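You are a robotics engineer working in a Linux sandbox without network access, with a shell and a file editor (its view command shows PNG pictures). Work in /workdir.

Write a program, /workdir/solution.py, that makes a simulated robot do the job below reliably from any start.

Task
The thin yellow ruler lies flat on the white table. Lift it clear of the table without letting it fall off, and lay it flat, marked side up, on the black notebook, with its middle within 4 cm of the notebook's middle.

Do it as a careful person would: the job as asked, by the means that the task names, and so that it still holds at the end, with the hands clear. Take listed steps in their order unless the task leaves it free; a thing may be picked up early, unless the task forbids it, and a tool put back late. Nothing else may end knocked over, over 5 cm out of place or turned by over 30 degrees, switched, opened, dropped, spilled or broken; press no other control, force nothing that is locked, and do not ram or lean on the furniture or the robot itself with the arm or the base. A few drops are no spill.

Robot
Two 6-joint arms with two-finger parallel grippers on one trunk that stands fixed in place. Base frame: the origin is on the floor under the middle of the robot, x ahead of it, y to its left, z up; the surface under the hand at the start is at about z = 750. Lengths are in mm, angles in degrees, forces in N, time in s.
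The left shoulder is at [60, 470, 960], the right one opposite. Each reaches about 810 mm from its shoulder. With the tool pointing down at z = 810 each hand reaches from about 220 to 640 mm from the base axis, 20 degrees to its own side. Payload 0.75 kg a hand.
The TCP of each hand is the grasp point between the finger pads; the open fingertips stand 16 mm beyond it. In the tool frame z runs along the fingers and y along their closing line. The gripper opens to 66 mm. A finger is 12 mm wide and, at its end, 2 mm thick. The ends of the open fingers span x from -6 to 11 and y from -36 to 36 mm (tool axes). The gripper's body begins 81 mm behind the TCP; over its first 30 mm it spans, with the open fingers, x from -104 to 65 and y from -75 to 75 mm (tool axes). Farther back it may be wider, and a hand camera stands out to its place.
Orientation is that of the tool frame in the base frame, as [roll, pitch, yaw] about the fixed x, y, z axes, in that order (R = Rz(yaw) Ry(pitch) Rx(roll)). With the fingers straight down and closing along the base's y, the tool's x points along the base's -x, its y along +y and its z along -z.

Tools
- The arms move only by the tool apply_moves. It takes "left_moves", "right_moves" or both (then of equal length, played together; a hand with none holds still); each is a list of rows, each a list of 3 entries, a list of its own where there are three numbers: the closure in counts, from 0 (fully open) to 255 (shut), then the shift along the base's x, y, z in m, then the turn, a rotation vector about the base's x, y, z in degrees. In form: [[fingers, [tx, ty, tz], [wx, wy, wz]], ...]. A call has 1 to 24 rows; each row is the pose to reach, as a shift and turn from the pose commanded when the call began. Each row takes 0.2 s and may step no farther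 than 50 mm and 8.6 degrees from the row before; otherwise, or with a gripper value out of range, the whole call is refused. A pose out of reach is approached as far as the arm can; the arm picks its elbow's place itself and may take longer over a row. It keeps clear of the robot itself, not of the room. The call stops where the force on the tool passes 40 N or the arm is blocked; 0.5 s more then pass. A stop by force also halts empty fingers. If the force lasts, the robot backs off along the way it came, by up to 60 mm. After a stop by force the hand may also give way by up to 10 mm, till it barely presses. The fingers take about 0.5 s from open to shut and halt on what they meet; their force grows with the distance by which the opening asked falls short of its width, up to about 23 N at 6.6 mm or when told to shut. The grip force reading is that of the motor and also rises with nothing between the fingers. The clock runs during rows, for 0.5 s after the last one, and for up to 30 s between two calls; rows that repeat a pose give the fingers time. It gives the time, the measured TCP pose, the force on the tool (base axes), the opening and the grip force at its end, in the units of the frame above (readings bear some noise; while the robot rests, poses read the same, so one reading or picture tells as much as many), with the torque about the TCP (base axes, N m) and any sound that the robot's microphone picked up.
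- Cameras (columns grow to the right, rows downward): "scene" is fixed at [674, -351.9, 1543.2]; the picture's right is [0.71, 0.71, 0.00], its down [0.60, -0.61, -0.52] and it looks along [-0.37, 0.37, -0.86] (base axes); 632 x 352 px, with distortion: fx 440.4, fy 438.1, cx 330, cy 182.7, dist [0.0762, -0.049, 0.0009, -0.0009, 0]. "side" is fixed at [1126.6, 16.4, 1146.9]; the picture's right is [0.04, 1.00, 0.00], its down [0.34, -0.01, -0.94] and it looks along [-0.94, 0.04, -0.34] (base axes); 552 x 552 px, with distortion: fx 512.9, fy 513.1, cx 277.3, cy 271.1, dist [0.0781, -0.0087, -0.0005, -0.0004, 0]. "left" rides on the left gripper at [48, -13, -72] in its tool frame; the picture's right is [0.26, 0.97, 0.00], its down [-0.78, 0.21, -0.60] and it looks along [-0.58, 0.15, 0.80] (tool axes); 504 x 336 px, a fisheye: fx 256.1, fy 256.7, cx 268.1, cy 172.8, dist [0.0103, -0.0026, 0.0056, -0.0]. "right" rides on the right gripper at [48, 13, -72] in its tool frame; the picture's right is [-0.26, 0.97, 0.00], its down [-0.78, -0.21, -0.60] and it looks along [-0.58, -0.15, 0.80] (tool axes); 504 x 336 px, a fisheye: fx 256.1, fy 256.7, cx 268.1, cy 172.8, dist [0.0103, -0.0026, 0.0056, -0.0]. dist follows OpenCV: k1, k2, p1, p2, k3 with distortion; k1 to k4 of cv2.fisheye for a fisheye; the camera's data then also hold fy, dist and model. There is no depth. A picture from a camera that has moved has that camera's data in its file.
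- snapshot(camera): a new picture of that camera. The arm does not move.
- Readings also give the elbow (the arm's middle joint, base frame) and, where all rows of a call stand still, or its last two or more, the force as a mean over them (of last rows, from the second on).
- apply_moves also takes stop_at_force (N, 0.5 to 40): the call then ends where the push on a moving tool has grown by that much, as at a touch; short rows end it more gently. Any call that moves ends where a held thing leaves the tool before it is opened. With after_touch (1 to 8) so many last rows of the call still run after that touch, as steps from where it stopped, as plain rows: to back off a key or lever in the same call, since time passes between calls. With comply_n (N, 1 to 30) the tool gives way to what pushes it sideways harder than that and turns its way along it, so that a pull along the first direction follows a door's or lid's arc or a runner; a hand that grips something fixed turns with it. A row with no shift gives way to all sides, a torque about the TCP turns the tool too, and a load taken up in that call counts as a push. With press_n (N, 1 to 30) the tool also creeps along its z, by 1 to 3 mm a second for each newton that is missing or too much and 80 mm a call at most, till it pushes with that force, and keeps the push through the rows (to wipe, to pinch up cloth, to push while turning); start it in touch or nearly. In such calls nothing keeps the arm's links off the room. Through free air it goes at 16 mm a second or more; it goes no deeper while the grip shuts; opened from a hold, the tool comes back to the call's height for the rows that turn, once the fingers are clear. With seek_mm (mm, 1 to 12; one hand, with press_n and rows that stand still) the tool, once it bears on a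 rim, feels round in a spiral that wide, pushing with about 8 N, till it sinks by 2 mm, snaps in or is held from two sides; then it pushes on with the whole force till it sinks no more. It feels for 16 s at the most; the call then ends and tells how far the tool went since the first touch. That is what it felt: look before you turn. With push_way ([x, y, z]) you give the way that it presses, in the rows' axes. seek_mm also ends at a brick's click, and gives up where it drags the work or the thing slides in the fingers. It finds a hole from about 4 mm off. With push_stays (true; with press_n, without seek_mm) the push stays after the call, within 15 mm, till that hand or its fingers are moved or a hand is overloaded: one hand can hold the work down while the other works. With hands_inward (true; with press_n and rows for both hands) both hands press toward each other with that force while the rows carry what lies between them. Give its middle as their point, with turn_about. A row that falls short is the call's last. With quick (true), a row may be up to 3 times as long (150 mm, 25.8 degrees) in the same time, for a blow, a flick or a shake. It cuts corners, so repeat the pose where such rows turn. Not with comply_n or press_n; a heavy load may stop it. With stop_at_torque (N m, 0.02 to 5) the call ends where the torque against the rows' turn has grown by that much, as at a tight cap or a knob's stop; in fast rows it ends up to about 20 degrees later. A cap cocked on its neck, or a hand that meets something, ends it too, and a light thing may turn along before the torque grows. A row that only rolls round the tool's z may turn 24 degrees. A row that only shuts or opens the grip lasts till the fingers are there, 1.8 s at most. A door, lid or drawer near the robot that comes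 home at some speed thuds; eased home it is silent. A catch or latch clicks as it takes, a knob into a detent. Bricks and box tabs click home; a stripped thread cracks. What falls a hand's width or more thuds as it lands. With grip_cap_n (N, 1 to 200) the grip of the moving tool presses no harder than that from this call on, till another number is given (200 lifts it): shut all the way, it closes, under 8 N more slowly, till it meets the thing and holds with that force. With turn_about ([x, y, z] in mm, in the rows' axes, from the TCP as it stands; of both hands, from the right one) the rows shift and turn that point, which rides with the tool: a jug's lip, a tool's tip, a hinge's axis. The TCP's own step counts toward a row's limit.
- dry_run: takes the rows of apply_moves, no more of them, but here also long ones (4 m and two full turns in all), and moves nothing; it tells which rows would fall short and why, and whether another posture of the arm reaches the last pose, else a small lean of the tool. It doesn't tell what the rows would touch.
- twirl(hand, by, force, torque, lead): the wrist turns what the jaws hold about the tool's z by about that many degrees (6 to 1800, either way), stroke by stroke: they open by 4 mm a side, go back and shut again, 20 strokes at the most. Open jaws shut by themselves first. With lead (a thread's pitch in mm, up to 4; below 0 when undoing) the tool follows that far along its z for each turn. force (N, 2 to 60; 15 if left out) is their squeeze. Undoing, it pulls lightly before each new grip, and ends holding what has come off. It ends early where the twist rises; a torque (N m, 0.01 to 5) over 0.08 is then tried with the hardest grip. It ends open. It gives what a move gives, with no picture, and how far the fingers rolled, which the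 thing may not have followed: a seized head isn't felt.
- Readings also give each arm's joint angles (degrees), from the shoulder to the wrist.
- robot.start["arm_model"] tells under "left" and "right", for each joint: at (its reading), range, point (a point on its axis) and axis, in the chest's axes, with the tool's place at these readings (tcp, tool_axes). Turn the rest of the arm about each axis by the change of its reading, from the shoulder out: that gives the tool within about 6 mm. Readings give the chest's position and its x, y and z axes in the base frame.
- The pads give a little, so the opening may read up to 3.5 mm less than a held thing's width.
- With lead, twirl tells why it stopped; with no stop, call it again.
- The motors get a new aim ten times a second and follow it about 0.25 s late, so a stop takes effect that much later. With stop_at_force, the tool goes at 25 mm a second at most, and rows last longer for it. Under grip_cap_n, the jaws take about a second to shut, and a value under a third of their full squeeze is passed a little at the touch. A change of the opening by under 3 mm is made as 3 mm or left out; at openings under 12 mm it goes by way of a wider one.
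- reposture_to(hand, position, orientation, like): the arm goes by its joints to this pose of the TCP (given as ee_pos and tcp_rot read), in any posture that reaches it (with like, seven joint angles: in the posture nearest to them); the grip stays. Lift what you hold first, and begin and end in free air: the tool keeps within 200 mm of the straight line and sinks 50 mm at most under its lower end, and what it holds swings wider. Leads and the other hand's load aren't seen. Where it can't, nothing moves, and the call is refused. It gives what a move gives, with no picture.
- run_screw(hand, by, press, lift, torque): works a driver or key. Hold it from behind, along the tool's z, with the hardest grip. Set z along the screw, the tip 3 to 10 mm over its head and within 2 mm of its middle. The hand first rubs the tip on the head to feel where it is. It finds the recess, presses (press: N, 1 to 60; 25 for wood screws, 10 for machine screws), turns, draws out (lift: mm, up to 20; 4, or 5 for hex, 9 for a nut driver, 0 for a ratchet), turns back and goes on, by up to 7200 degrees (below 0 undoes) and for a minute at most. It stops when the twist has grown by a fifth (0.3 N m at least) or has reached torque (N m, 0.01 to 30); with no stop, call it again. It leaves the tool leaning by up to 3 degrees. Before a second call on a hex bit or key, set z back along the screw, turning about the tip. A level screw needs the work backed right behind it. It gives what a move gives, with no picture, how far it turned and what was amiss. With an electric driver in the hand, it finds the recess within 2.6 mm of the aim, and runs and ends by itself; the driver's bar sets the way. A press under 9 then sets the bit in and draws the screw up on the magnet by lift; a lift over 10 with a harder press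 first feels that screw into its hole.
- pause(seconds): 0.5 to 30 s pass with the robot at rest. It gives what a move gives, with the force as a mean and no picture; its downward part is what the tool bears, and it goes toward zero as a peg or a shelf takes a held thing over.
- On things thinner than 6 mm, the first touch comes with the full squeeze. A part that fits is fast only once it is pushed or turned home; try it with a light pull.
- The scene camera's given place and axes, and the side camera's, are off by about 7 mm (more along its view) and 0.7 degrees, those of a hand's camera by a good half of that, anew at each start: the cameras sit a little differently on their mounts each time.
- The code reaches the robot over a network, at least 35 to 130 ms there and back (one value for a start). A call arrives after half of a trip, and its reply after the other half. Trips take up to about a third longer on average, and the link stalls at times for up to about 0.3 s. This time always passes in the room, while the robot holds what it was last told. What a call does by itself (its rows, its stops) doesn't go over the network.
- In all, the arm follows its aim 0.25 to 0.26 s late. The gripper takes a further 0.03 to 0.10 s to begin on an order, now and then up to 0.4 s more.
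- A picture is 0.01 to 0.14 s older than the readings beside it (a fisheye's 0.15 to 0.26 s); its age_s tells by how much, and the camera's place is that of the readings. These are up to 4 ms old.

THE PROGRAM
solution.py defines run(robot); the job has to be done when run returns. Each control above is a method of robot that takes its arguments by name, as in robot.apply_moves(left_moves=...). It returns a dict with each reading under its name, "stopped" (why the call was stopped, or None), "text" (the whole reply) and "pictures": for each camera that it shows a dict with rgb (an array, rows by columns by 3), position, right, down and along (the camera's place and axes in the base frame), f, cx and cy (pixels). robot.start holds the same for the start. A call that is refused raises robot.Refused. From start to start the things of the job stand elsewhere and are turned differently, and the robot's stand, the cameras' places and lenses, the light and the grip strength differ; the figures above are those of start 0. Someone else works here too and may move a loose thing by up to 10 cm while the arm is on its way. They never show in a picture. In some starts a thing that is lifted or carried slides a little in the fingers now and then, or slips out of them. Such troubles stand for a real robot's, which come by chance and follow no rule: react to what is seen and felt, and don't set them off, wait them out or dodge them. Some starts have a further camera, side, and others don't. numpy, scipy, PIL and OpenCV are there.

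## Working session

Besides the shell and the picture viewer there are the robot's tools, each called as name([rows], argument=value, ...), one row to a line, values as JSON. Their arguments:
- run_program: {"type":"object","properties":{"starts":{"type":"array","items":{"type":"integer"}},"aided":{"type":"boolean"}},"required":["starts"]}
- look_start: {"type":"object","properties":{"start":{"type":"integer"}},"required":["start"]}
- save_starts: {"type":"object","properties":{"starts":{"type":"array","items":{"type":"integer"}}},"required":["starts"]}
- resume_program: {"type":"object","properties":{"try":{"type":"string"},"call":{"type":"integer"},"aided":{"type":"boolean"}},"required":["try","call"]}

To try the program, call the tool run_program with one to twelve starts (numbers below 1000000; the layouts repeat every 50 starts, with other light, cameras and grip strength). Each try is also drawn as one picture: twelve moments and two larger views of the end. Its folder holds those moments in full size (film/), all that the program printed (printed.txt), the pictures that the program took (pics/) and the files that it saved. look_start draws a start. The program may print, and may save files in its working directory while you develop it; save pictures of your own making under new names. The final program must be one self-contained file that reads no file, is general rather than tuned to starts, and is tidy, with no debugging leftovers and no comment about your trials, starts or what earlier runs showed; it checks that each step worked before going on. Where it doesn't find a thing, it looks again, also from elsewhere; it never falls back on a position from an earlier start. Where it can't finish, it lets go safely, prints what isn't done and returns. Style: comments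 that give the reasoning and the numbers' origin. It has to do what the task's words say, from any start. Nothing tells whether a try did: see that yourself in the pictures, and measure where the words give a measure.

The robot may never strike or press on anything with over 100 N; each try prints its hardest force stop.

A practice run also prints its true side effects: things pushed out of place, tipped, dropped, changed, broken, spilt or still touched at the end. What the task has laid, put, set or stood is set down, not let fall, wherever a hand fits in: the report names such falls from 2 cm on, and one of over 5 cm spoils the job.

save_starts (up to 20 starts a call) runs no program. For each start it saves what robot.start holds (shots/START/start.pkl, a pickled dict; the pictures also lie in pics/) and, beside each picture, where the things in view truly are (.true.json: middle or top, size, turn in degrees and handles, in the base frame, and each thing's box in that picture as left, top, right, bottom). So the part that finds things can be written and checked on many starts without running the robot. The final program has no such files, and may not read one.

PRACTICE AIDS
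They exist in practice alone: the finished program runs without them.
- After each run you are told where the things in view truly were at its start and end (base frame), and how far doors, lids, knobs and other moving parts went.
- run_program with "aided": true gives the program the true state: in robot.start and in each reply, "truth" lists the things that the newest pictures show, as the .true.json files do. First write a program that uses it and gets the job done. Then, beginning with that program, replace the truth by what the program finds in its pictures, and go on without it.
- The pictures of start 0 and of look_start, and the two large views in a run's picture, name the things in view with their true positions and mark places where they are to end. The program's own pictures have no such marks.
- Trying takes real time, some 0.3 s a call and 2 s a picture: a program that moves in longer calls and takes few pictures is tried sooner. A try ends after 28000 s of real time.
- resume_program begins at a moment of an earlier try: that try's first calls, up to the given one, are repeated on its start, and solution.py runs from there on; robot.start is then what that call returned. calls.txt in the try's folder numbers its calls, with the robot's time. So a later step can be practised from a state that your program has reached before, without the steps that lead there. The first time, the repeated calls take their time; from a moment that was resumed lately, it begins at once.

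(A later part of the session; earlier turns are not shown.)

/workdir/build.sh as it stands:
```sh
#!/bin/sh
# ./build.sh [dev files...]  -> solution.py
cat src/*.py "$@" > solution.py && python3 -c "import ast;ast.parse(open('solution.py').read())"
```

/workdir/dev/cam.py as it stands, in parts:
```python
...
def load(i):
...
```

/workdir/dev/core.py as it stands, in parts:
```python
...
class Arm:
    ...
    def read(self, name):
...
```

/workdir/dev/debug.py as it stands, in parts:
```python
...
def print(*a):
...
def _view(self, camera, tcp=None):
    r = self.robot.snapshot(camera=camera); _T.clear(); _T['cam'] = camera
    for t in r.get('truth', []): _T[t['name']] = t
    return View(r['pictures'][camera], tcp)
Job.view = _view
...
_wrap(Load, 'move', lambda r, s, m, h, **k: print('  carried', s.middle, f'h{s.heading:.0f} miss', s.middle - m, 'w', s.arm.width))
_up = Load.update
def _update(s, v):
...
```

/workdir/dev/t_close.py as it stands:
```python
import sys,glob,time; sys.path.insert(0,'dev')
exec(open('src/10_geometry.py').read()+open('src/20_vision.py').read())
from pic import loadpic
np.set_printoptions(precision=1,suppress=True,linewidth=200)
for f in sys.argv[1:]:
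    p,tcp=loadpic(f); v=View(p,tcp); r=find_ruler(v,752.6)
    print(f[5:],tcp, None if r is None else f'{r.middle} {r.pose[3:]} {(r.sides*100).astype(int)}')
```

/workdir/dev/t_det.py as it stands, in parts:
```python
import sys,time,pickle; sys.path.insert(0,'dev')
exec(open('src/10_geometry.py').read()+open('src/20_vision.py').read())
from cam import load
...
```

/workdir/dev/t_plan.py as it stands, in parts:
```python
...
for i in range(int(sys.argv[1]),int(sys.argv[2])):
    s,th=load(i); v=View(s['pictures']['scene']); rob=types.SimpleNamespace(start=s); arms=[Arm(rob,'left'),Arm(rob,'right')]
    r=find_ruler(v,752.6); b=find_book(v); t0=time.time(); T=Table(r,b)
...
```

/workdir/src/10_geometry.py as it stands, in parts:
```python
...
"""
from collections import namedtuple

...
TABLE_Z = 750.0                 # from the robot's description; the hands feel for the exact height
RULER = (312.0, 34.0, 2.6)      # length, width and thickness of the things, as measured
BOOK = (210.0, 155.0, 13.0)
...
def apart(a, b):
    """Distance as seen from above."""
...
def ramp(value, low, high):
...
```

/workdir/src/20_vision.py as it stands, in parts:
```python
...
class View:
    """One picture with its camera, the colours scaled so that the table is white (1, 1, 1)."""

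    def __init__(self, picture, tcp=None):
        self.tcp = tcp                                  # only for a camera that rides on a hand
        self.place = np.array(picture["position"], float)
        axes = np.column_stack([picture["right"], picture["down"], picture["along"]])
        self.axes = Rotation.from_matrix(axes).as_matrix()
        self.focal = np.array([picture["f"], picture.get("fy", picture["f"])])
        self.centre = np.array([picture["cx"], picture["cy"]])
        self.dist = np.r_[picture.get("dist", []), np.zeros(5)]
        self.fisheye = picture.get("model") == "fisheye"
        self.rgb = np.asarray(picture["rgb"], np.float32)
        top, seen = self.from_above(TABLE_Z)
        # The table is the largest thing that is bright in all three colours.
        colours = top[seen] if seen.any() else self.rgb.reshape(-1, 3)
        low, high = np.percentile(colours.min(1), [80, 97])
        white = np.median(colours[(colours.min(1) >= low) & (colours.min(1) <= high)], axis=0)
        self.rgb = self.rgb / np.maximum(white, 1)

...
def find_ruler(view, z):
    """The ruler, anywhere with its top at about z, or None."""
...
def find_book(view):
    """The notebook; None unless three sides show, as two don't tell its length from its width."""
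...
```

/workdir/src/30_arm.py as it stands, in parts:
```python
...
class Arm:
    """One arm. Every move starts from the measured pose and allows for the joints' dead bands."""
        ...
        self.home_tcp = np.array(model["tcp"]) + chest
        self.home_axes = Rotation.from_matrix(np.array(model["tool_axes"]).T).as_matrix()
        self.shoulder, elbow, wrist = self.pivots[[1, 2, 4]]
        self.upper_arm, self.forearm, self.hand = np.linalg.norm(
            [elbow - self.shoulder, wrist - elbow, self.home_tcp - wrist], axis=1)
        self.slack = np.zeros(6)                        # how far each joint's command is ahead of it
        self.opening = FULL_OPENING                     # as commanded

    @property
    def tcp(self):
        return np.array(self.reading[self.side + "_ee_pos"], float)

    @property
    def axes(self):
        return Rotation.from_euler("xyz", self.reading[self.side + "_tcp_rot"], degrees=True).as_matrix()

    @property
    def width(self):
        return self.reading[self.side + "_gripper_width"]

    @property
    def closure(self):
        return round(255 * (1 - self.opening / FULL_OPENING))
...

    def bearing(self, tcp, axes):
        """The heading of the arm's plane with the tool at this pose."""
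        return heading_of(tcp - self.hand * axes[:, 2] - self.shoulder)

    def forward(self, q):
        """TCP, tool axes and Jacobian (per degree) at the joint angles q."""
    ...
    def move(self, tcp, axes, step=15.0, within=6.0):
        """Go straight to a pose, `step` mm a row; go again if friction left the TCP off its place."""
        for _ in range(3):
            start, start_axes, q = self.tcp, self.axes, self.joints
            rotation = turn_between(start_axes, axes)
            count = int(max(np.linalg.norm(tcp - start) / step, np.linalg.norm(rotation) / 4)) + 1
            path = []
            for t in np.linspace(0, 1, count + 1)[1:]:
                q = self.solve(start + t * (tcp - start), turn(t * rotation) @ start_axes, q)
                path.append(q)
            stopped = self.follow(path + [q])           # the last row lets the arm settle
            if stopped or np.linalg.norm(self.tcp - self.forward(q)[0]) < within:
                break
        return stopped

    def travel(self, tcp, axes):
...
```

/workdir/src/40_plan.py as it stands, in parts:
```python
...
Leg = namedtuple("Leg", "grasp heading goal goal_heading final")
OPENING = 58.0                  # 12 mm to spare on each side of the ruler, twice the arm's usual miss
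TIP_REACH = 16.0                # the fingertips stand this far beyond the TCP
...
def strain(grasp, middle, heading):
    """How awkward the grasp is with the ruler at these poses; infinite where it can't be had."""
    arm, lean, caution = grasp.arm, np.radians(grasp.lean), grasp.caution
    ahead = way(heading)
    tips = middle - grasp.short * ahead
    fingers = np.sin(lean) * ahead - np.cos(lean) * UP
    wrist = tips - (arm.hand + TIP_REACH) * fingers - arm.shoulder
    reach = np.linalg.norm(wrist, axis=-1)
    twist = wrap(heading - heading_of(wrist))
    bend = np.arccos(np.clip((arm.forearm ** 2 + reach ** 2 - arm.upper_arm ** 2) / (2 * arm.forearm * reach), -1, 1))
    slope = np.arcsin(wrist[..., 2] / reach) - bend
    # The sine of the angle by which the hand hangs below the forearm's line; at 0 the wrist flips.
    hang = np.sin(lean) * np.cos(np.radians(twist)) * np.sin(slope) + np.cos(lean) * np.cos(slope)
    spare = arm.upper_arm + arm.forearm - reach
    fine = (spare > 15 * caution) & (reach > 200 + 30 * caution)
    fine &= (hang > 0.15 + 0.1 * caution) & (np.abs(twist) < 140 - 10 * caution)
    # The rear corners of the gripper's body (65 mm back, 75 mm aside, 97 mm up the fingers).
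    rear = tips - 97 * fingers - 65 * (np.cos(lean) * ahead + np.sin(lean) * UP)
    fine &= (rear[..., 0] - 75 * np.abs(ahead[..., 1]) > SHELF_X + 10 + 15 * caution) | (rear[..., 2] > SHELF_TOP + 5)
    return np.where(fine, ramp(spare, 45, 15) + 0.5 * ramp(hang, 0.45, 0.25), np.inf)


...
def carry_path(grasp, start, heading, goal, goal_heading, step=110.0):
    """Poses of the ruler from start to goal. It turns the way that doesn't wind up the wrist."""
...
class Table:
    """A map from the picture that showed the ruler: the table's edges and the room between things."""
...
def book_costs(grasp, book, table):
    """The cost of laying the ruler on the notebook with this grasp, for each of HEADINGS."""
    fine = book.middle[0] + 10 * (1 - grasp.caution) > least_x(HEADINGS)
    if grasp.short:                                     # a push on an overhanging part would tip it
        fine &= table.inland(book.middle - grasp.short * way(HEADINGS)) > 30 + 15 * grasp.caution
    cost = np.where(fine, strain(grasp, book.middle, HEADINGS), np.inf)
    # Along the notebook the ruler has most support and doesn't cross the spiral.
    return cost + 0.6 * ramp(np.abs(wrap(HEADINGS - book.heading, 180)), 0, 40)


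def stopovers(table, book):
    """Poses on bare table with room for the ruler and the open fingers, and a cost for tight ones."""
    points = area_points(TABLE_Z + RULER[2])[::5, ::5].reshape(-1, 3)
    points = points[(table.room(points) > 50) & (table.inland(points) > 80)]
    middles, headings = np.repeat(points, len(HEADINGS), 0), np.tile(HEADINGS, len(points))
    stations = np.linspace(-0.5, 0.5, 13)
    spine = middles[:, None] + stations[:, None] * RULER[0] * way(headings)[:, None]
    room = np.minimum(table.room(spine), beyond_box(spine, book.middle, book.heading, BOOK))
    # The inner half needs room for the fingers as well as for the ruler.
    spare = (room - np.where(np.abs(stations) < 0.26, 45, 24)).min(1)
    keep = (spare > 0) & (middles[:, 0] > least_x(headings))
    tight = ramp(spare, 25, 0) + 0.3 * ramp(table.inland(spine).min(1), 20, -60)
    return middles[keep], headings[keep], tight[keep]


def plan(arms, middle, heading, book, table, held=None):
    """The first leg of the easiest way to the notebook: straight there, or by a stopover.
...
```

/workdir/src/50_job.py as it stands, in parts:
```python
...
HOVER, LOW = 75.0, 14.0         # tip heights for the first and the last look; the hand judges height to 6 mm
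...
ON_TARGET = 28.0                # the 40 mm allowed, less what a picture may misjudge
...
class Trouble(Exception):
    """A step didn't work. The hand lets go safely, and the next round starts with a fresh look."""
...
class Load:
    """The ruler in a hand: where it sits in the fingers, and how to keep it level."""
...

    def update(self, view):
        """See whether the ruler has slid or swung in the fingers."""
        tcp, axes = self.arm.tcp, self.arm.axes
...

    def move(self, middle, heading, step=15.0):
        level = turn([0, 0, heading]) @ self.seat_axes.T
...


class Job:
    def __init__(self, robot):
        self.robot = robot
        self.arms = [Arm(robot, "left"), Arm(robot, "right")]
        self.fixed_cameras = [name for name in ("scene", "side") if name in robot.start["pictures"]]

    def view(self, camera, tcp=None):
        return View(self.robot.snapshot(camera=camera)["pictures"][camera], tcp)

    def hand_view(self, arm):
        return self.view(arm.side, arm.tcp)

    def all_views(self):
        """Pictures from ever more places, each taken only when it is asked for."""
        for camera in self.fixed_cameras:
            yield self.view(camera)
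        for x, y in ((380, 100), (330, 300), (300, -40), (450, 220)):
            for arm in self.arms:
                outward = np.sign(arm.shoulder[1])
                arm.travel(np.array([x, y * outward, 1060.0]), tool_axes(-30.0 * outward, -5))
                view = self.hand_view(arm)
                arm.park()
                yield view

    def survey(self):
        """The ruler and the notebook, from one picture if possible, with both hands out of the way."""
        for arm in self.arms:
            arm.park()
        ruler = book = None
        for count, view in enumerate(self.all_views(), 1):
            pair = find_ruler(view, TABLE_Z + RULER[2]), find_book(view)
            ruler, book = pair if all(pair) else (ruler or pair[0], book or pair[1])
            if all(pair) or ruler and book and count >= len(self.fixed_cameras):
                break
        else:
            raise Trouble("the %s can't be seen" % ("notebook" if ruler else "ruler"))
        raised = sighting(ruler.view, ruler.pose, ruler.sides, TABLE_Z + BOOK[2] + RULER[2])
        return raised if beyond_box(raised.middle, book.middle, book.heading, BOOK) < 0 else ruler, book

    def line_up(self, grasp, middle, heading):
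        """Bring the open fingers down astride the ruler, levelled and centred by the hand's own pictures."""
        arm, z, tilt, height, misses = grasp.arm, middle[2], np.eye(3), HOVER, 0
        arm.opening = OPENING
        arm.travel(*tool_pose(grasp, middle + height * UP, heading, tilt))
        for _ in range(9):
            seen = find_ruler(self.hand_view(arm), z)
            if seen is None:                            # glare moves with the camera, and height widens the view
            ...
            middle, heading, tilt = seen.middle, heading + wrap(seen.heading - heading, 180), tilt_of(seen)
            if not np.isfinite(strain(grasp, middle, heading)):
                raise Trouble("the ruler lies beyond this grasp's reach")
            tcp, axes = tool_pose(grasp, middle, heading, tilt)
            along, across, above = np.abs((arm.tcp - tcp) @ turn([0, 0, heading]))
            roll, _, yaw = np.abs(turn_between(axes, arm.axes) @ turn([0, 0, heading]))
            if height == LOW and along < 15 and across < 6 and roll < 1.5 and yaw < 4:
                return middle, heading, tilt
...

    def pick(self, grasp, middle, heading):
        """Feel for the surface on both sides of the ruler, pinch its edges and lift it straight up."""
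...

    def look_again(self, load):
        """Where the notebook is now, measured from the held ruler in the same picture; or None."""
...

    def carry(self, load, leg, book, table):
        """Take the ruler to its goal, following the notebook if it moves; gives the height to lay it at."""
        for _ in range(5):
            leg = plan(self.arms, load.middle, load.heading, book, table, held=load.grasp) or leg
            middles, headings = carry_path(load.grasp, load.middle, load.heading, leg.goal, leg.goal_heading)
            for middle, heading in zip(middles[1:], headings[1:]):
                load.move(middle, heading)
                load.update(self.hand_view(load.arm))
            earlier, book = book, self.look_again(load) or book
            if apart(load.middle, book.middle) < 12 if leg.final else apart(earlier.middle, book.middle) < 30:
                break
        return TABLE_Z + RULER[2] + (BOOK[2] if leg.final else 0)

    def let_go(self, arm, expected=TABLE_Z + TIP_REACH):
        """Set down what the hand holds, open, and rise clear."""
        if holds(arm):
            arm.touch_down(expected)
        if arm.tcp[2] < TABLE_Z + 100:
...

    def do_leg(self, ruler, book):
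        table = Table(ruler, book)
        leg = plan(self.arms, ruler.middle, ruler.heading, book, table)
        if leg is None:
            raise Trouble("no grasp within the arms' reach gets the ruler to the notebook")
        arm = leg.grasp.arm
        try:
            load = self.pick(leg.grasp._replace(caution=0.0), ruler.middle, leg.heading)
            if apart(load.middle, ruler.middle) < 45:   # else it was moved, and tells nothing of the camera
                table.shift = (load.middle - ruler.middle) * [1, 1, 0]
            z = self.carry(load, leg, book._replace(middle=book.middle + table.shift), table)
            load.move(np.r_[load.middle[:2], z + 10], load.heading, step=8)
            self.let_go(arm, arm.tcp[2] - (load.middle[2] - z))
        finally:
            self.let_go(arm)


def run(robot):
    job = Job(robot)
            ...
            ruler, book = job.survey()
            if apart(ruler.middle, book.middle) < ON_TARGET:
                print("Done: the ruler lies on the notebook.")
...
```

```bash
cd /workdir; cat dev/cam.py; python3 - <<'E'
import json,glob,collections
c=collections.defaultdict(list)
for i in range(50):
    seen={}
    for f in glob.glob(f'shots/{i}/**/*.true.json',recursive=True):
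        d=json.load(open(f))
        for t in (d if isinstance(d,list) else d.get('things',d)):
            seen[t['name']]=t
    for n,t in seen.items(): c[n].append(t)
for n,l in c.items():
    print(n,len(l),l[0]); print('   tilt',set(str(t.get('tilt')) for t in l))
E
```

```text
import numpy as np, cv2, pickle, json, glob
class Cam:
    def __init__(s,pic):
        s.rgb=pic['rgb']; s.pos=np.array(pic['position'],float)
        U,_,V=np.linalg.svd(np.column_stack([pic['right'],pic['down'],pic['along']])); s.R=U@V
        s.f=np.array([pic['f'],pic.get('fy',pic['f'])]); s.c=np.array([pic['cx'],pic['cy']]); s.k=np.array(pic.get('dist',[0]*5),float); s.fish=pic.get('model')=='fisheye'
    def px(s,P):
        v=(np.asarray(P,float)-s.pos)@s.R; x,y,z=v[...,0],v[...,1],v[...,2]; k=s.k
        if s.fish:
            r=np.hypot(x,y)+1e-9; t=np.arctan2(r,z); t2=t*t
            g=t*(1+t2*(k[0]+t2*(k[1]+t2*(k[2]+t2*k[3]))))/r; u,w=x*g,y*g
        else:
            z=np.maximum(z,1e-3); x=x/z;y=y/z; r2=np.minimum(x*x+y*y,1.5); g=1+r2*(k[0]+r2*(k[1]+r2*k[4]))
            u=x*g+2*k[2]*x*y+k[3]*(r2+2*x*x); w=y*g+k[2]*(r2+2*y*y)+2*k[3]*x*y
        return np.stack([u,w],-1)*s.f+s.c
    def top(s,z=750,x=(150,850),y=(-450,650),res=2):
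        X,Y=np.meshgrid(np.arange(x[1],x[0],-res),np.arange(y[1],y[0],-res),indexing='ij')
        uv=s.px(np.stack([X,Y,np.full(X.shape,z)],-1)).astype(np.float32)
        return cv2.remap(s.rgb,uv[...,0],uv[...,1],cv2.INTER_LINEAR)
def load(i):
    s=pickle.load(open(f'/workdir/shots/{i}/start.pkl','rb')); th={}
    for f in glob.glob(f'/workdir/shots/{i}/pics/*.true.json'):
        for t in json.load(open(f))['things']: th[t['name']]=t
    return s,th
def corners(t,z):
    a=np.radians(t['yaw']);u=np.array([np.cos(a),np.sin(a),0])*t['size'][0]/2;v=np.array([-np.sin(a),np.cos(a),0])*t['size'][1]/2
    c=np.array([*t['centre'][:2],z]); return np.array([c+u+v,c+u-v,c-u-v,c-u+v])
ruler 50 {'name': 'ruler', 'centre': [464.0, 230.0, 751.0], 'size': [312.0, 34.0, 3.0], 'yaw': 77.0, 'tilt': 0, 'foot_top_z': [750.0, 753.0], 'box': [191, 101, 354, 189]}
   tilt {'0'}
notebook 50 {'name': 'notebook', 'centre': [383.0, -137.0, 756.0], 'size': [155.0, 210.0, 13.0], 'yaw': 63.0, 'tilt': 0, 'foot_top_z': [750.0, 763.0], 'box': [20, -49, 154, 107]}
   tilt {'0'}
pencil 31 {'name': 'pencil', 'centre': [420.0, 528.0, 754.0], 'size': [172.0, 8.0, 8.0], 'yaw': 90.0, 'tilt': 0, 'foot_top_z': [750.0, 758.0], 'box': [426, 70, 503, 120]}
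   tilt {'0'}
top muslin square 37 {'name': 'top muslin square', 'centre': [746.0, 204.0, 757.0], 'corners': [[636.0, 316.0, 758.0], [604.0, 74.0, 756.0], [867.0, 104.0, 757.0], [873.0, 318.0, 757.0]], 'top_z': 761.0, 'own_corners': [[867.0, 104.0, 757.0], [873.0, 318.0, 757.0], [636.0, 316.0, 758.0], [604.0, 74.0, 756.0]], 'lies_open': 1.0, 'box': [137, 152, 277, 270]}
   tilt {'None'}
muslin square 37 {'name': 'muslin square', 'centre': [762.0, 207.0, 752.0], 'corners': [[643.0, 336.0, 752.0], [606.0, 71.0, 751.0], [892.0, 88.0, 752.0], [902.0, 332.0, 750.0]], 'top_z': 753.0, 'own_corners': [[892.0, 88.0, 752.0], [902.0, 332.0, 750.0], [643.0, 336.0, 752.0], [606.0, 71.0, 751.0]], 'lies_open': 1.0}
   tilt {'None'}
```

```bash
cd /workdir; python3 dev/t_plan.py 0 50 2>&1 | cut -c1-150
```

```text
0 [ 268. -248.]  | l lean 28 short 25 h -103->-50 off-axis 24 0.1s
1 [ 324. -248.]  | l lean 0 short 0 h 50->30 [420.  40.] | r lean 20 short 0 h 30->0 off-axis 4 0.2s
2 [ 332. -204.]  | l lean 0 short 0 h -68->-120 [420.  60.] | r lean 20 short 0 h 60->20 off-axis 4 0.2s
3 [ 336. -204.]  | l lean 20 short 25 h -63->-40 off-axis 17 0.1s
4 [ 224. -256.]  | l lean 0 short 0 h -32->-120 [320. 100.] | r lean 20 short 0 h 60->60 off-axis 0 0.1s
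5 [ 320. -320.]  | l lean 0 short 0 h -67->-120 [420.  40.] | r lean 20 short 0 h 60->100 off-axis 3 0.1s
6 [ 276. -260.]  | l lean 0 short 0 h -65->-140 [360. 100.] | r lean 20 short 25 h 40->110 off-axis 3 0.2s
7 [ 224. -312.]  | l lean 0 short 0 h -55->-50 [380.  20.] | r lean 10 short 0 h 130->20 off-axis 6 0.1s
8 [ 284. -264.]  | l lean 0 short 0 h -44->40 [380. 100.] | r lean 20 short 25 h 40->80 off-axis 2 0.2s
9 [ 320. -260.]  | r lean 20 short 0 h 0->0 off-axis 5 0.1s
10 [ 292. -248.]  | l lean 0 short 0 h 50->70 [380.  20.] | r lean 10 short 0 h 70->70 off-axis 5 0.2s
11 [ 264. -256.]  | l lean 0 short 0 h 39->50 [400. 120.] | r lean 28 short 25 h 50->30 off-axis 5 0.2s
12 [ 336. -276.]  | l lean 28 short 25 h -118->-80 off-axis 86 0.1s
13 [ 260. -248.]  | l lean 0 short 0 h 49->50 [400.  80.] | r lean 20 short 25 h 50->60 off-axis 35 0.2s
14 [ 316. -208.]  | l lean 0 short 0 h -80->-110 [400.  60.] | r lean 20 short 0 h 70->80 off-axis 16 0.2s
15 [ 280. -208.]  | l lean 0 short 0 h -51->-80 [380.  60.] | r lean 28 short 0 h 100->30 off-axis 0 0.1s
16 [ 232. -288.]  | l lean 0 short 0 h -48->-110 [320.  20.] | r lean 0 short 0 h 70->60 off-axis 3 0.1s
17 [ 312. -260.]  | l lean 0 short 0 h -78->-110 [400.  20.] | r lean 10 short 0 h 70->-30 off-axis 3 0.2s
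18 [ 280. -312.]  | l lean 20 short 25 h -65->-90 off-axis 3 0.1s
19 [ 220. -252.]  | l lean 0 short 0 h -64->-120 [320.  60.] | r lean 10 short 0 h 60->80 off-axis 4 0.1s
20 [ 272. -204.]  | l lean 0 short 0 h -64->-120 [360. 100.] | r lean 20 short 0 h 60->80 off-axis 5 0.2s
21 [ 228. -244.]  | l lean 0 short 0 h -42->-90 off-axis 2 0.1s
22 [ 268. -340.]  | l lean 0 short 0 h 76->70 [360.  40.] | r lean 10 short 0 h 70->90 off-axis 4 0.1s
23 [ 228. -296.]  | l lean 0 short 0 h -68->-130 [340.  60.] | r lean 10 short 0 h 50->10 off-axis 2 0.2s
24 [ 320. -240.]  | l lean 0 short 0 h 56->40 [420.  40.] | r lean 20 short 0 h 40->30 off-axis 3 0.2s
25 [ 308. -264.]  | l lean 0 short 0 h -88->-90 [440.  60.] | r lean 28 short 25 h 90->40 off-axis 15 0.2s
26 [ 288. -304.]  | l lean 0 short 0 h -50->-110 [380.  20.] | r lean 10 short 0 h 70->30 off-axis 2 0.2s
27 [ 312. -264.]  | l lean 10 short 0 h -91->-10 [400.   0.] | r lean 10 short 0 h -10->-10 off-axis 5 0.2s
28 [ 268. -252.]  | l lean 0 short 0 h -81->-150 [360.  40.] | r lean 10 short 0 h 30->110 off-axis 3 0.2s
29 [ 320. -272.]  | r lean 20 short 25 h 54->70 off-axis 5 0.1s
30 [ 204. -216.]  | l lean 20 short 0 h -109->-70 off-axis 1 0.1s
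31 [ 228. -292.]  | l lean 0 short 0 h 70->70 [320.  20.] | r lean 0 short 0 h 70->110 off-axis 2 0.2s
32 [ 268. -296.]  | l lean 0 short 0 h -52->-60 [380.  40.] | r lean 28 short 25 h 120->40 off-axis 4 0.1s
33 [ 264. -216.]  | l lean 20 short 25 h -93->-70 off-axis 72 0.1s
34 [ 276. -244.]  | l lean 0 short 0 h -74->-140 [360.  40.] | r lean 10 short 0 h 40->10 off-axis 0 0.2s
35 [ 280. -220.]  | l lean 0 short 0 h 65->50 [380.  80.] | r lean 20 short 0 h 50->50 off-axis 5 0.2s
36 [ 332. -256.]  | l lean 0 short 0 h 78->70 [420.  40.] | r lean 20 short 0 h 70->50 off-axis 4 0.2s
37 [ 284. -300.]  | l lean 0 short 0 h -84->-120 [380.  20.] | r lean 10 short 0 h 60->120 off-axis 2 0.2s
38 [ 256. -252.]  | l lean 0 short 0 h -85->-90 [360.  40.] | r lean 10 short 0 h 90->10 off-axis 4 0.2s
39 [ 272. -256.]  | l lean 0 short 0 h -95->-110 [360.   0.] | r lean 0 short 0 h 70->50 off-axis 2 0.1s
40 [ 320. -260.]  | r lean 20 short 0 h 61->0 off-axis 0 0.1s
41 [ 304. -308.]  | l lean 10 short 0 h -87->-120 [400.  20.] | r lean 10 short 0 h 60->0 off-axis 1 0.1s
42 [ 264. -304.]  | l lean 0 short 0 h -69->-150 [360.  40.] | r lean 10 short 0 h 30->30 off-axis 22 0.2s
43 [ 272. -260.]  | l lean 0 short 0 h -83->-140 [360.  40.] | r lean 10 short 0 h 40->30 off-axis 4 0.2s
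44 [ 284. -244.]  | l lean 35 short 25 h -117->-80 off-axis 16 0.1s
45 [ 308. -236.]  | l lean 0 short 0 h -73->-120 [400.  60.] | r lean 20 short 0 h 60->110 off-axis 3 0.2s
46 [ 276. -252.]  | l lean 20 short 0 h -45->-80 off-axis 5 0.1s
47 [ 200. -332.]  | l lean 0 short 0 h -90->-100 [300.  20.] | r lean 0 short 0 h 80->100 off-axis 3 0.1s
48 [ 284. -267.]  | r lean 20 short 0 h 39->0 off-axis 3 0.1s
49 [ 216. -264.]  | l lean 0 short 0 h 59->60 [360.  40.] | r lean 10 short 0 h 60->70 off-axis 7 0.2s
```

```bash
cd /workdir
python3 - <<'E'
import re
def sub(f,a,b):
    s=open(f).read(); assert s.count(a)==1,(f,a,s.count(a)); open(f,'w').write(s.replace(a,b))
v='src/20_vision.py'
sub(v,'''    def __init__(self, picture, tcp=None):
        self.tcp = tcp                                  # only for a camera that rides on a hand
''','''    def __init__(self, picture, camera, tcp=None):
        self.camera, self.tcp = camera, tcp             # a TCP only for a camera that rides on a hand
''')
a='src/30_arm.py'
sub(a,'''    def bearing(self, tcp, axes):''','''    @property
    def stretched(self):
        """With the elbow near straight, the joints' friction alone can read as the 40 N that stop a call."""
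        wrist = self.tcp - self.hand * self.axes[:, 2]
        return np.linalg.norm(wrist - self.shoulder) > self.upper_arm + self.forearm - 80

    def bearing(self, tcp, axes):''')
sub(a,'''        for _ in range(3):
            start, start_axes, q''','''        for _ in range(4):
            start, start_axes, q''')
sub(a,'''            if stopped or np.linalg.norm(self.tcp - self.forward(q)[0]) < within:
                break
        return stopped
''','''            if np.linalg.norm(self.tcp - self.forward(q)[0]) < within:
                return None
            if stopped and not self.stretched:
                break
        return stopped
''')
p='src/40_plan.py'
sub(p,"fine = (spare > 15 * caution) &","fine = (spare > 22 + 15 * caution) &")
sub(p,"ramp(spare, 45, 15) +","ramp(spare, 70, 25) +")
sub(p,"OPENING = 58.0                  # 12 mm to spare on each side of the ruler, twice the arm's usual miss",
      "OPENING = 62.0                  # 14 mm a side beside the ruler: 5 for the arm's miss, 9 for its camera's error")
sub(p,"[::5, ::5].reshape(-1, 3)\n","[::5, ::5].reshape(-1, 3) + table.shift\n")
sub(p,"    # Along the notebook the ruler has most support and doesn't cross the spiral.\n","    # Along the notebook the ruler has the most support.\n")
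j='src/50_job.py'
s=open(j).read()
i0=s.index('    def update(self, view):'); i1=s.index('    def move(self, middle, heading, step=15.0):')
s=s[:i0]+s[i1:]
i0=s.index('class Job:'); i1=s.index('    def all_views(self):')
s=s[:i0]+'''class Job:
    def __init__(self, robot):
        self.robot = robot
        self.arms = [Arm(robot, "left"), Arm(robot, "right")]
        self.fixed_cameras = [name for name in ("scene", "side") if name in robot.start["pictures"]]
        # What to add to a camera's places to get the arms'; a fixed camera may be 4 cm off.
        self.offsets = defaultdict(lambda: np.zeros(3))

    def view(self, camera, tcp=None):
        return View(self.robot.snapshot(camera=camera)["pictures"][camera], camera, tcp)

    def hand_view(self, arm):
        return self.view(arm.side, arm.tcp)

    def place_of(self, seen):
        return seen.middle + self.offsets[seen.view.camera]

    def compare(self, middle):
        """Learn the fixed cameras' offsets from the ruler, which a hand knows to be at `middle`.

        Gives the notebook if it shows in the same picture, where the camera's error cancels.
        """
        for camera in self.fixed_cameras:
            view = self.view(camera)
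            ruler = find_ruler(view, middle[2])
            if ruler and apart(ruler.middle, middle) < 90:
                self.offsets[camera] = (middle - ruler.middle) * [1, 1, 0]
                book = find_book(view)
                if book:
                    return book
        return None

    def next_leg(self, middle, heading, book, table, held=None):
        table.shift = self.offsets[table.view.camera]
        return plan(self.arms, middle, heading, book._replace(middle=self.place_of(book)), table, held)

'''+s[i1:]
s=s.replace('''        arm, z, tilt, height, misses = grasp.arm, middle[2], np.eye(3), HOVER, 0
''','''        arm, expected, tilt, height, misses = grasp.arm, middle, np.eye(3), HOVER, 0
''').replace("find_ruler(self.hand_view(arm), z)","find_ruler(self.hand_view(arm), expected[2])")
s=s.replace('''            if not np.isfinite(strain(grasp, middle, heading)):
                raise Trouble("the ruler lies beyond this grasp's reach")
''','''            if apart(middle, expected) > 45 or not np.isfinite(strain(grasp, middle, heading)):
                self.compare(middle)
                raise Trouble("the ruler doesn't lie where this grasp was planned for")
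''').replace("along < 15 and across < 6","along < 15 and across < 5")
i0=s.index('    def look_again(self, load):'); i1=s.index('    def let_go(self')
s=s[:i0]+'''    def carry(self, load, leg, book, table):
        """Take the ruler to its goal; gives the height to lay it at.

        The two are compared anew after each stretch, in case the notebook was moved or the ruler has slid.
        """
        book = self.compare(load.middle) or book
        for _ in range(5):
            leg = self.next_leg(load.middle, load.heading, book, table, load.grasp) or leg
            middles, headings = carry_path(load.grasp, load.middle, load.heading, leg.goal, leg.goal_heading)
            for middle, heading in zip(middles[1:], headings[1:]):
                load.move(middle, heading)
            earlier, book = self.place_of(book), self.compare(load.middle) or book
            if apart(self.place_of(book), load.middle if leg.final else earlier) < (12 if leg.final else 30):
                break
        return TABLE_Z + RULER[2] + (BOOK[2] if leg.final else 0)

'''+s[i1:]
i0=s.index('    def do_leg(self'); i1=s.index('def run(robot)')
s=s[:i0]+'''    def do_leg(self, ruler, book):
        table = Table(ruler, book)
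        leg = self.next_leg(self.place_of(ruler), ruler.heading, book, table)
        if leg is None:
            raise Trouble("no grasp within the arms' reach gets the ruler to the notebook")
        arm = leg.grasp.arm
        try:
            load = self.pick(leg.grasp._replace(caution=0.0), self.place_of(ruler), leg.heading)
            z = self.carry(load, leg, book, table)
            load.move(np.r_[load.middle[:2], z + 10], load.heading, step=8)
            self.let_go(arm, arm.tcp[2] - (load.middle[2] - z))
        finally:
            self.let_go(arm)


'''+s[i1:]
s=s.replace("if apart(ruler.middle, book.middle) < ON_TARGET:","if apart(job.place_of(ruler), job.place_of(book)) < ON_TARGET:")
open(j,'w').write(s)
sub('src/10_geometry.py','from collections import namedtuple','from collections import defaultdict, namedtuple')
d='dev/debug.py'
s=open(d).read(); s=s[:s.index('_up = Load.update')].replace("View(r['pictures'][camera], tcp)","View(r['pictures'][camera], camera, tcp)"); open(d,'w').write(s)
E
sed -i "s/View(s\['pictures'\]\['scene'\])/View(s['pictures']['scene'],'scene')/" dev/t_plan.py; grep -n "View(" dev/t_det.py dev/t_close.py; ./build.sh dev/debug.py; python3 dev/t_plan.py 0 50 2>&1 | cut -c1-150
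```

```text
dev/t_det.py:11:        v=View(s['pictures'][c],np.array(s[c+'_ee_pos']) if c in('left','right') else None)
dev/t_close.py:6:    p,tcp=loadpic(f); v=View(p,tcp); r=find_ruler(v,752.6)
0 [ 268. -248.]  | l lean 28 short 25 h -103->-50 off-axis 24 0.1s
1 [ 324. -248.]  | l lean 0 short 0 h 50->60 [420.  80.] | r lean 20 short 25 h 60->-10 off-axis 6 0.2s
2 [ 332. -204.]  | l lean 10 short 0 h -68->-120 [420.  60.] | r lean 28 short 0 h 60->20 off-axis 4 0.2s
3 [ 336. -204.]  | l lean 28 short 25 h -63->-40 off-axis 17 0.1s
4 [ 224. -256.]  | l lean 0 short 0 h -32->-120 [320.  80.] | r lean 20 short 0 h 60->60 off-axis 0 0.1s
5 [ 320. -320.]  | l lean 10 short 0 h -67->-120 [420.  60.] | r lean 28 short 0 h 60->100 off-axis 3 0.1s
6 [ 276. -260.]  | l lean 0 short 0 h -65->-140 [360. 100.] | r lean 28 short 0 h 40->110 off-axis 3 0.1s
7 [ 224. -312.]  | l lean 10 short 0 h -55->-90 [420.  40.] | r lean 20 short 0 h 90->10 off-axis 4 0.1s
8 [ 284. -264.]  | l lean 0 short 0 h -44->40 [380. 100.] | r lean 20 short 25 h 40->80 off-axis 2 0.2s
9 [ 320. -260.]  | r lean 20 short 0 h 0->0 off-axis 5 0.1s
10 [ 292. -248.]  | l lean 10 short 0 h -130->-100 [380.   0.] | r lean 10 short 0 h 80->70 off-axis 5 0.2s
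11 [ 264. -256.]  | l lean 0 short 0 h 39->50 [400.  80.] | r lean 28 short 25 h 50->30 off-axis 5 0.1s
12 [ 336. -276.]  | l lean 28 short 25 h -118->-60 off-axis 66 0.1s
13 [ 260. -248.]  | l lean 0 short 0 h 49->50 [400.  60.] | r lean 28 short 0 h 50->40 off-axis 55 0.2s
14 [ 316. -208.]  | l lean 0 short 0 h -80->-110 [400.  60.] | r lean 20 short 25 h 70->70 off-axis 26 0.2s
15 [ 280. -208.]  | l lean 0 short 0 h -51->-80 [380.  60.] | r lean 28 short 25 h 100->30 off-axis 0 0.1s
16 [ 232. -288.]  | l lean 0 short 0 h -48->-110 [320.   0.] | r lean 0 short 0 h 70->60 off-axis 3 0.1s
17 [ 312. -260.]  | l lean 10 short 0 h -78->-110 [400.  40.] | r lean 20 short 0 h 70->-20 off-axis 13 0.2s
18 [ 280. -312.]  | l lean 20 short 25 h -65->-80 off-axis 13 0.1s
19 [ 220. -252.]  | l lean 0 short 0 h -64->-110 [320.  80.] | r lean 20 short 0 h 70->80 off-axis 4 0.1s
20 [ 272. -204.]  | l lean 0 short 0 h -64->-120 [360. 100.] | r lean 28 short 0 h 60->80 off-axis 5 0.2s
21 [ 228. -244.]  | l lean 10 short 0 h -42->-90 off-axis 2 0.1s
22 [ 268. -340.]  | l lean 0 short 0 h 76->70 [360.  40.] | r lean 20 short 0 h 70->90 off-axis 4 0.1s
23 [ 228. -296.]  | l lean 0 short 0 h -68->-120 [320.  80.] | r lean 20 short 0 h 60->10 off-axis 2 0.2s
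24 [ 320. -240.]  | l lean 0 short 0 h 56->50 [420.  60.] | r lean 20 short 25 h 50->30 off-axis 3 0.2s
25 [ 308. -264.]  | l lean 0 short 0 h -88->-90 [400.  60.] | r lean 28 short 25 h 90->50 off-axis 5 0.2s
26 [ 288. -304.]  | l lean 10 short 0 h -50->-110 [380.   0.] | r lean 10 short 0 h 70->30 off-axis 2 0.2s
27 [ 312. -264.]  | l lean 20 short 0 h -91->-10 [400.   0.] | r lean 10 short 0 h -10->-10 off-axis 5 0.2s
28 [ 268. -252.]  | l lean 0 short 0 h 99->30 [360.  40.] | r lean 20 short 0 h 30->110 off-axis 3 0.2s
29 [ 320. -272.]  | r lean 28 short 25 h 54->90 off-axis 15 0.1s
30 [ 204. -216.]  | l lean 20 short 0 h -109->-70 off-axis 1 0.1s
31 [ 228. -292.]  | l lean 0 short 0 h -110->-110 [320.   0.] | r lean 0 short 0 h 70->110 off-axis 2 0.2s
32 [ 268. -296.]  | l lean 0 short 0 h -52->-70 [380.  40.] | r lean 28 short 25 h 110->30 off-axis 6 0.1s
33 [ 264. -216.]  | l lean 28 short 25 h -93->-70 off-axis 72 0.1s
34 [ 276. -244.]  | l lean 0 short 0 h -74->-140 [360.  40.] | r lean 20 short 0 h 40->10 off-axis 0 0.2s
35 [ 280. -220.]  | l lean 0 short 0 h 65->50 [380.  80.] | r lean 20 short 25 h 50->50 off-axis 5 0.2s
36 [ 332. -256.]  | l lean 10 short 0 h -102->-110 [420.  40.] | r lean 20 short 25 h 70->50 off-axis 4 0.2s
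37 [ 284. -300.]  | l lean 0 short 0 h -84->-120 [380.  40.] | r lean 20 short 0 h 60->120 off-axis 2 0.2s
38 [ 256. -252.]  | l lean 0 short 0 h -85->-100 [340.  20.] | r lean 10 short 0 h 80->10 off-axis 4 0.2s
39 [ 272. -256.]  | l lean 10 short 0 h -95->-110 [360.   0.] | r lean 10 short 0 h 70->50 off-axis 2 0.1s
40 [ 320. -260.]  | r lean 20 short 0 h 61->0 off-axis 0 0.1s
41 [ 304. -308.]  | l lean 20 short 0 h -87->-120 [400.  20.] | r lean 10 short 25 h 60->0 off-axis 1 0.1s
42 [ 264. -304.]  | l lean 0 short 0 h -69->-150 [360.  40.] | r lean 10 short 25 h 30->30 off-axis 22 0.2s
43 [ 272. -260.]  | l lean 0 short 0 h -83->-140 [360.  20.] | r lean 10 short 0 h 40->30 off-axis 4 0.2s
44 [ 284. -244.]  | l lean 35 short 25 h -117->-70 off-axis 26 0.1s
45 [ 308. -236.]  | l lean 0 short 0 h -73->-120 [400.  60.] | r lean 20 short 25 h 60->110 off-axis 3 0.2s
46 [ 276. -252.]  | l lean 20 short 25 h -45->-80 off-axis 5 0.1s
47 [ 200. -332.]  | l lean 0 short 0 h -90->-110 [300.   0.] | r lean 0 short 0 h 70->100 off-axis 3 0.1s
48 [ 284. -267.]  | r lean 20 short 0 h 39->0 off-axis 3 0.1s
49 [ 216. -264.]  | l lean 0 short 0 h 59->60 [380.  40.] | r lean 20 short 0 h 60->70 off-axis 7 0.2s
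```

```bash
cd /workdir; python3 - <<'E'
def sub(f,a,b):
    s=open(f).read(); assert s.count(a)==1,(f,a,s.count(a)); open(f,'w').write(s.replace(a,b))
j='src/50_job.py'
sub(j,"self.offsets = defaultdict(lambda: np.zeros(3))","self.offsets = {}")
sub(j,"self.offsets[seen.view.camera]","self.offsets.get(seen.view.camera, 0)")
sub(j,"self.offsets[table.view.camera]","self.offsets.get(table.view.camera, np.zeros(3))")
sub(j,'''        Gives the notebook if it shows in the same picture, where the camera's error cancels.
''','''        Gives the notebook as the first camera with a known offset sees it, or None.
''')
sub(j,'''                book = find_book(view)
                if book:
                    return book
''','''            book = find_book(view) if camera in self.offsets else None
            if book:
                return book
''')
sub('src/10_geometry.py','from collections import defaultdict, namedtuple','from collections import namedtuple')
E
sed -i "s/View(s\['pictures'\]\[c\],/View(s['pictures'][c],c,/" dev/t_det.py; sed -i "s/View(p,tcp)/View(p,'x',tcp)/" dev/t_close.py; ./build.sh dev/debug.py
```

```text
(no output)
```

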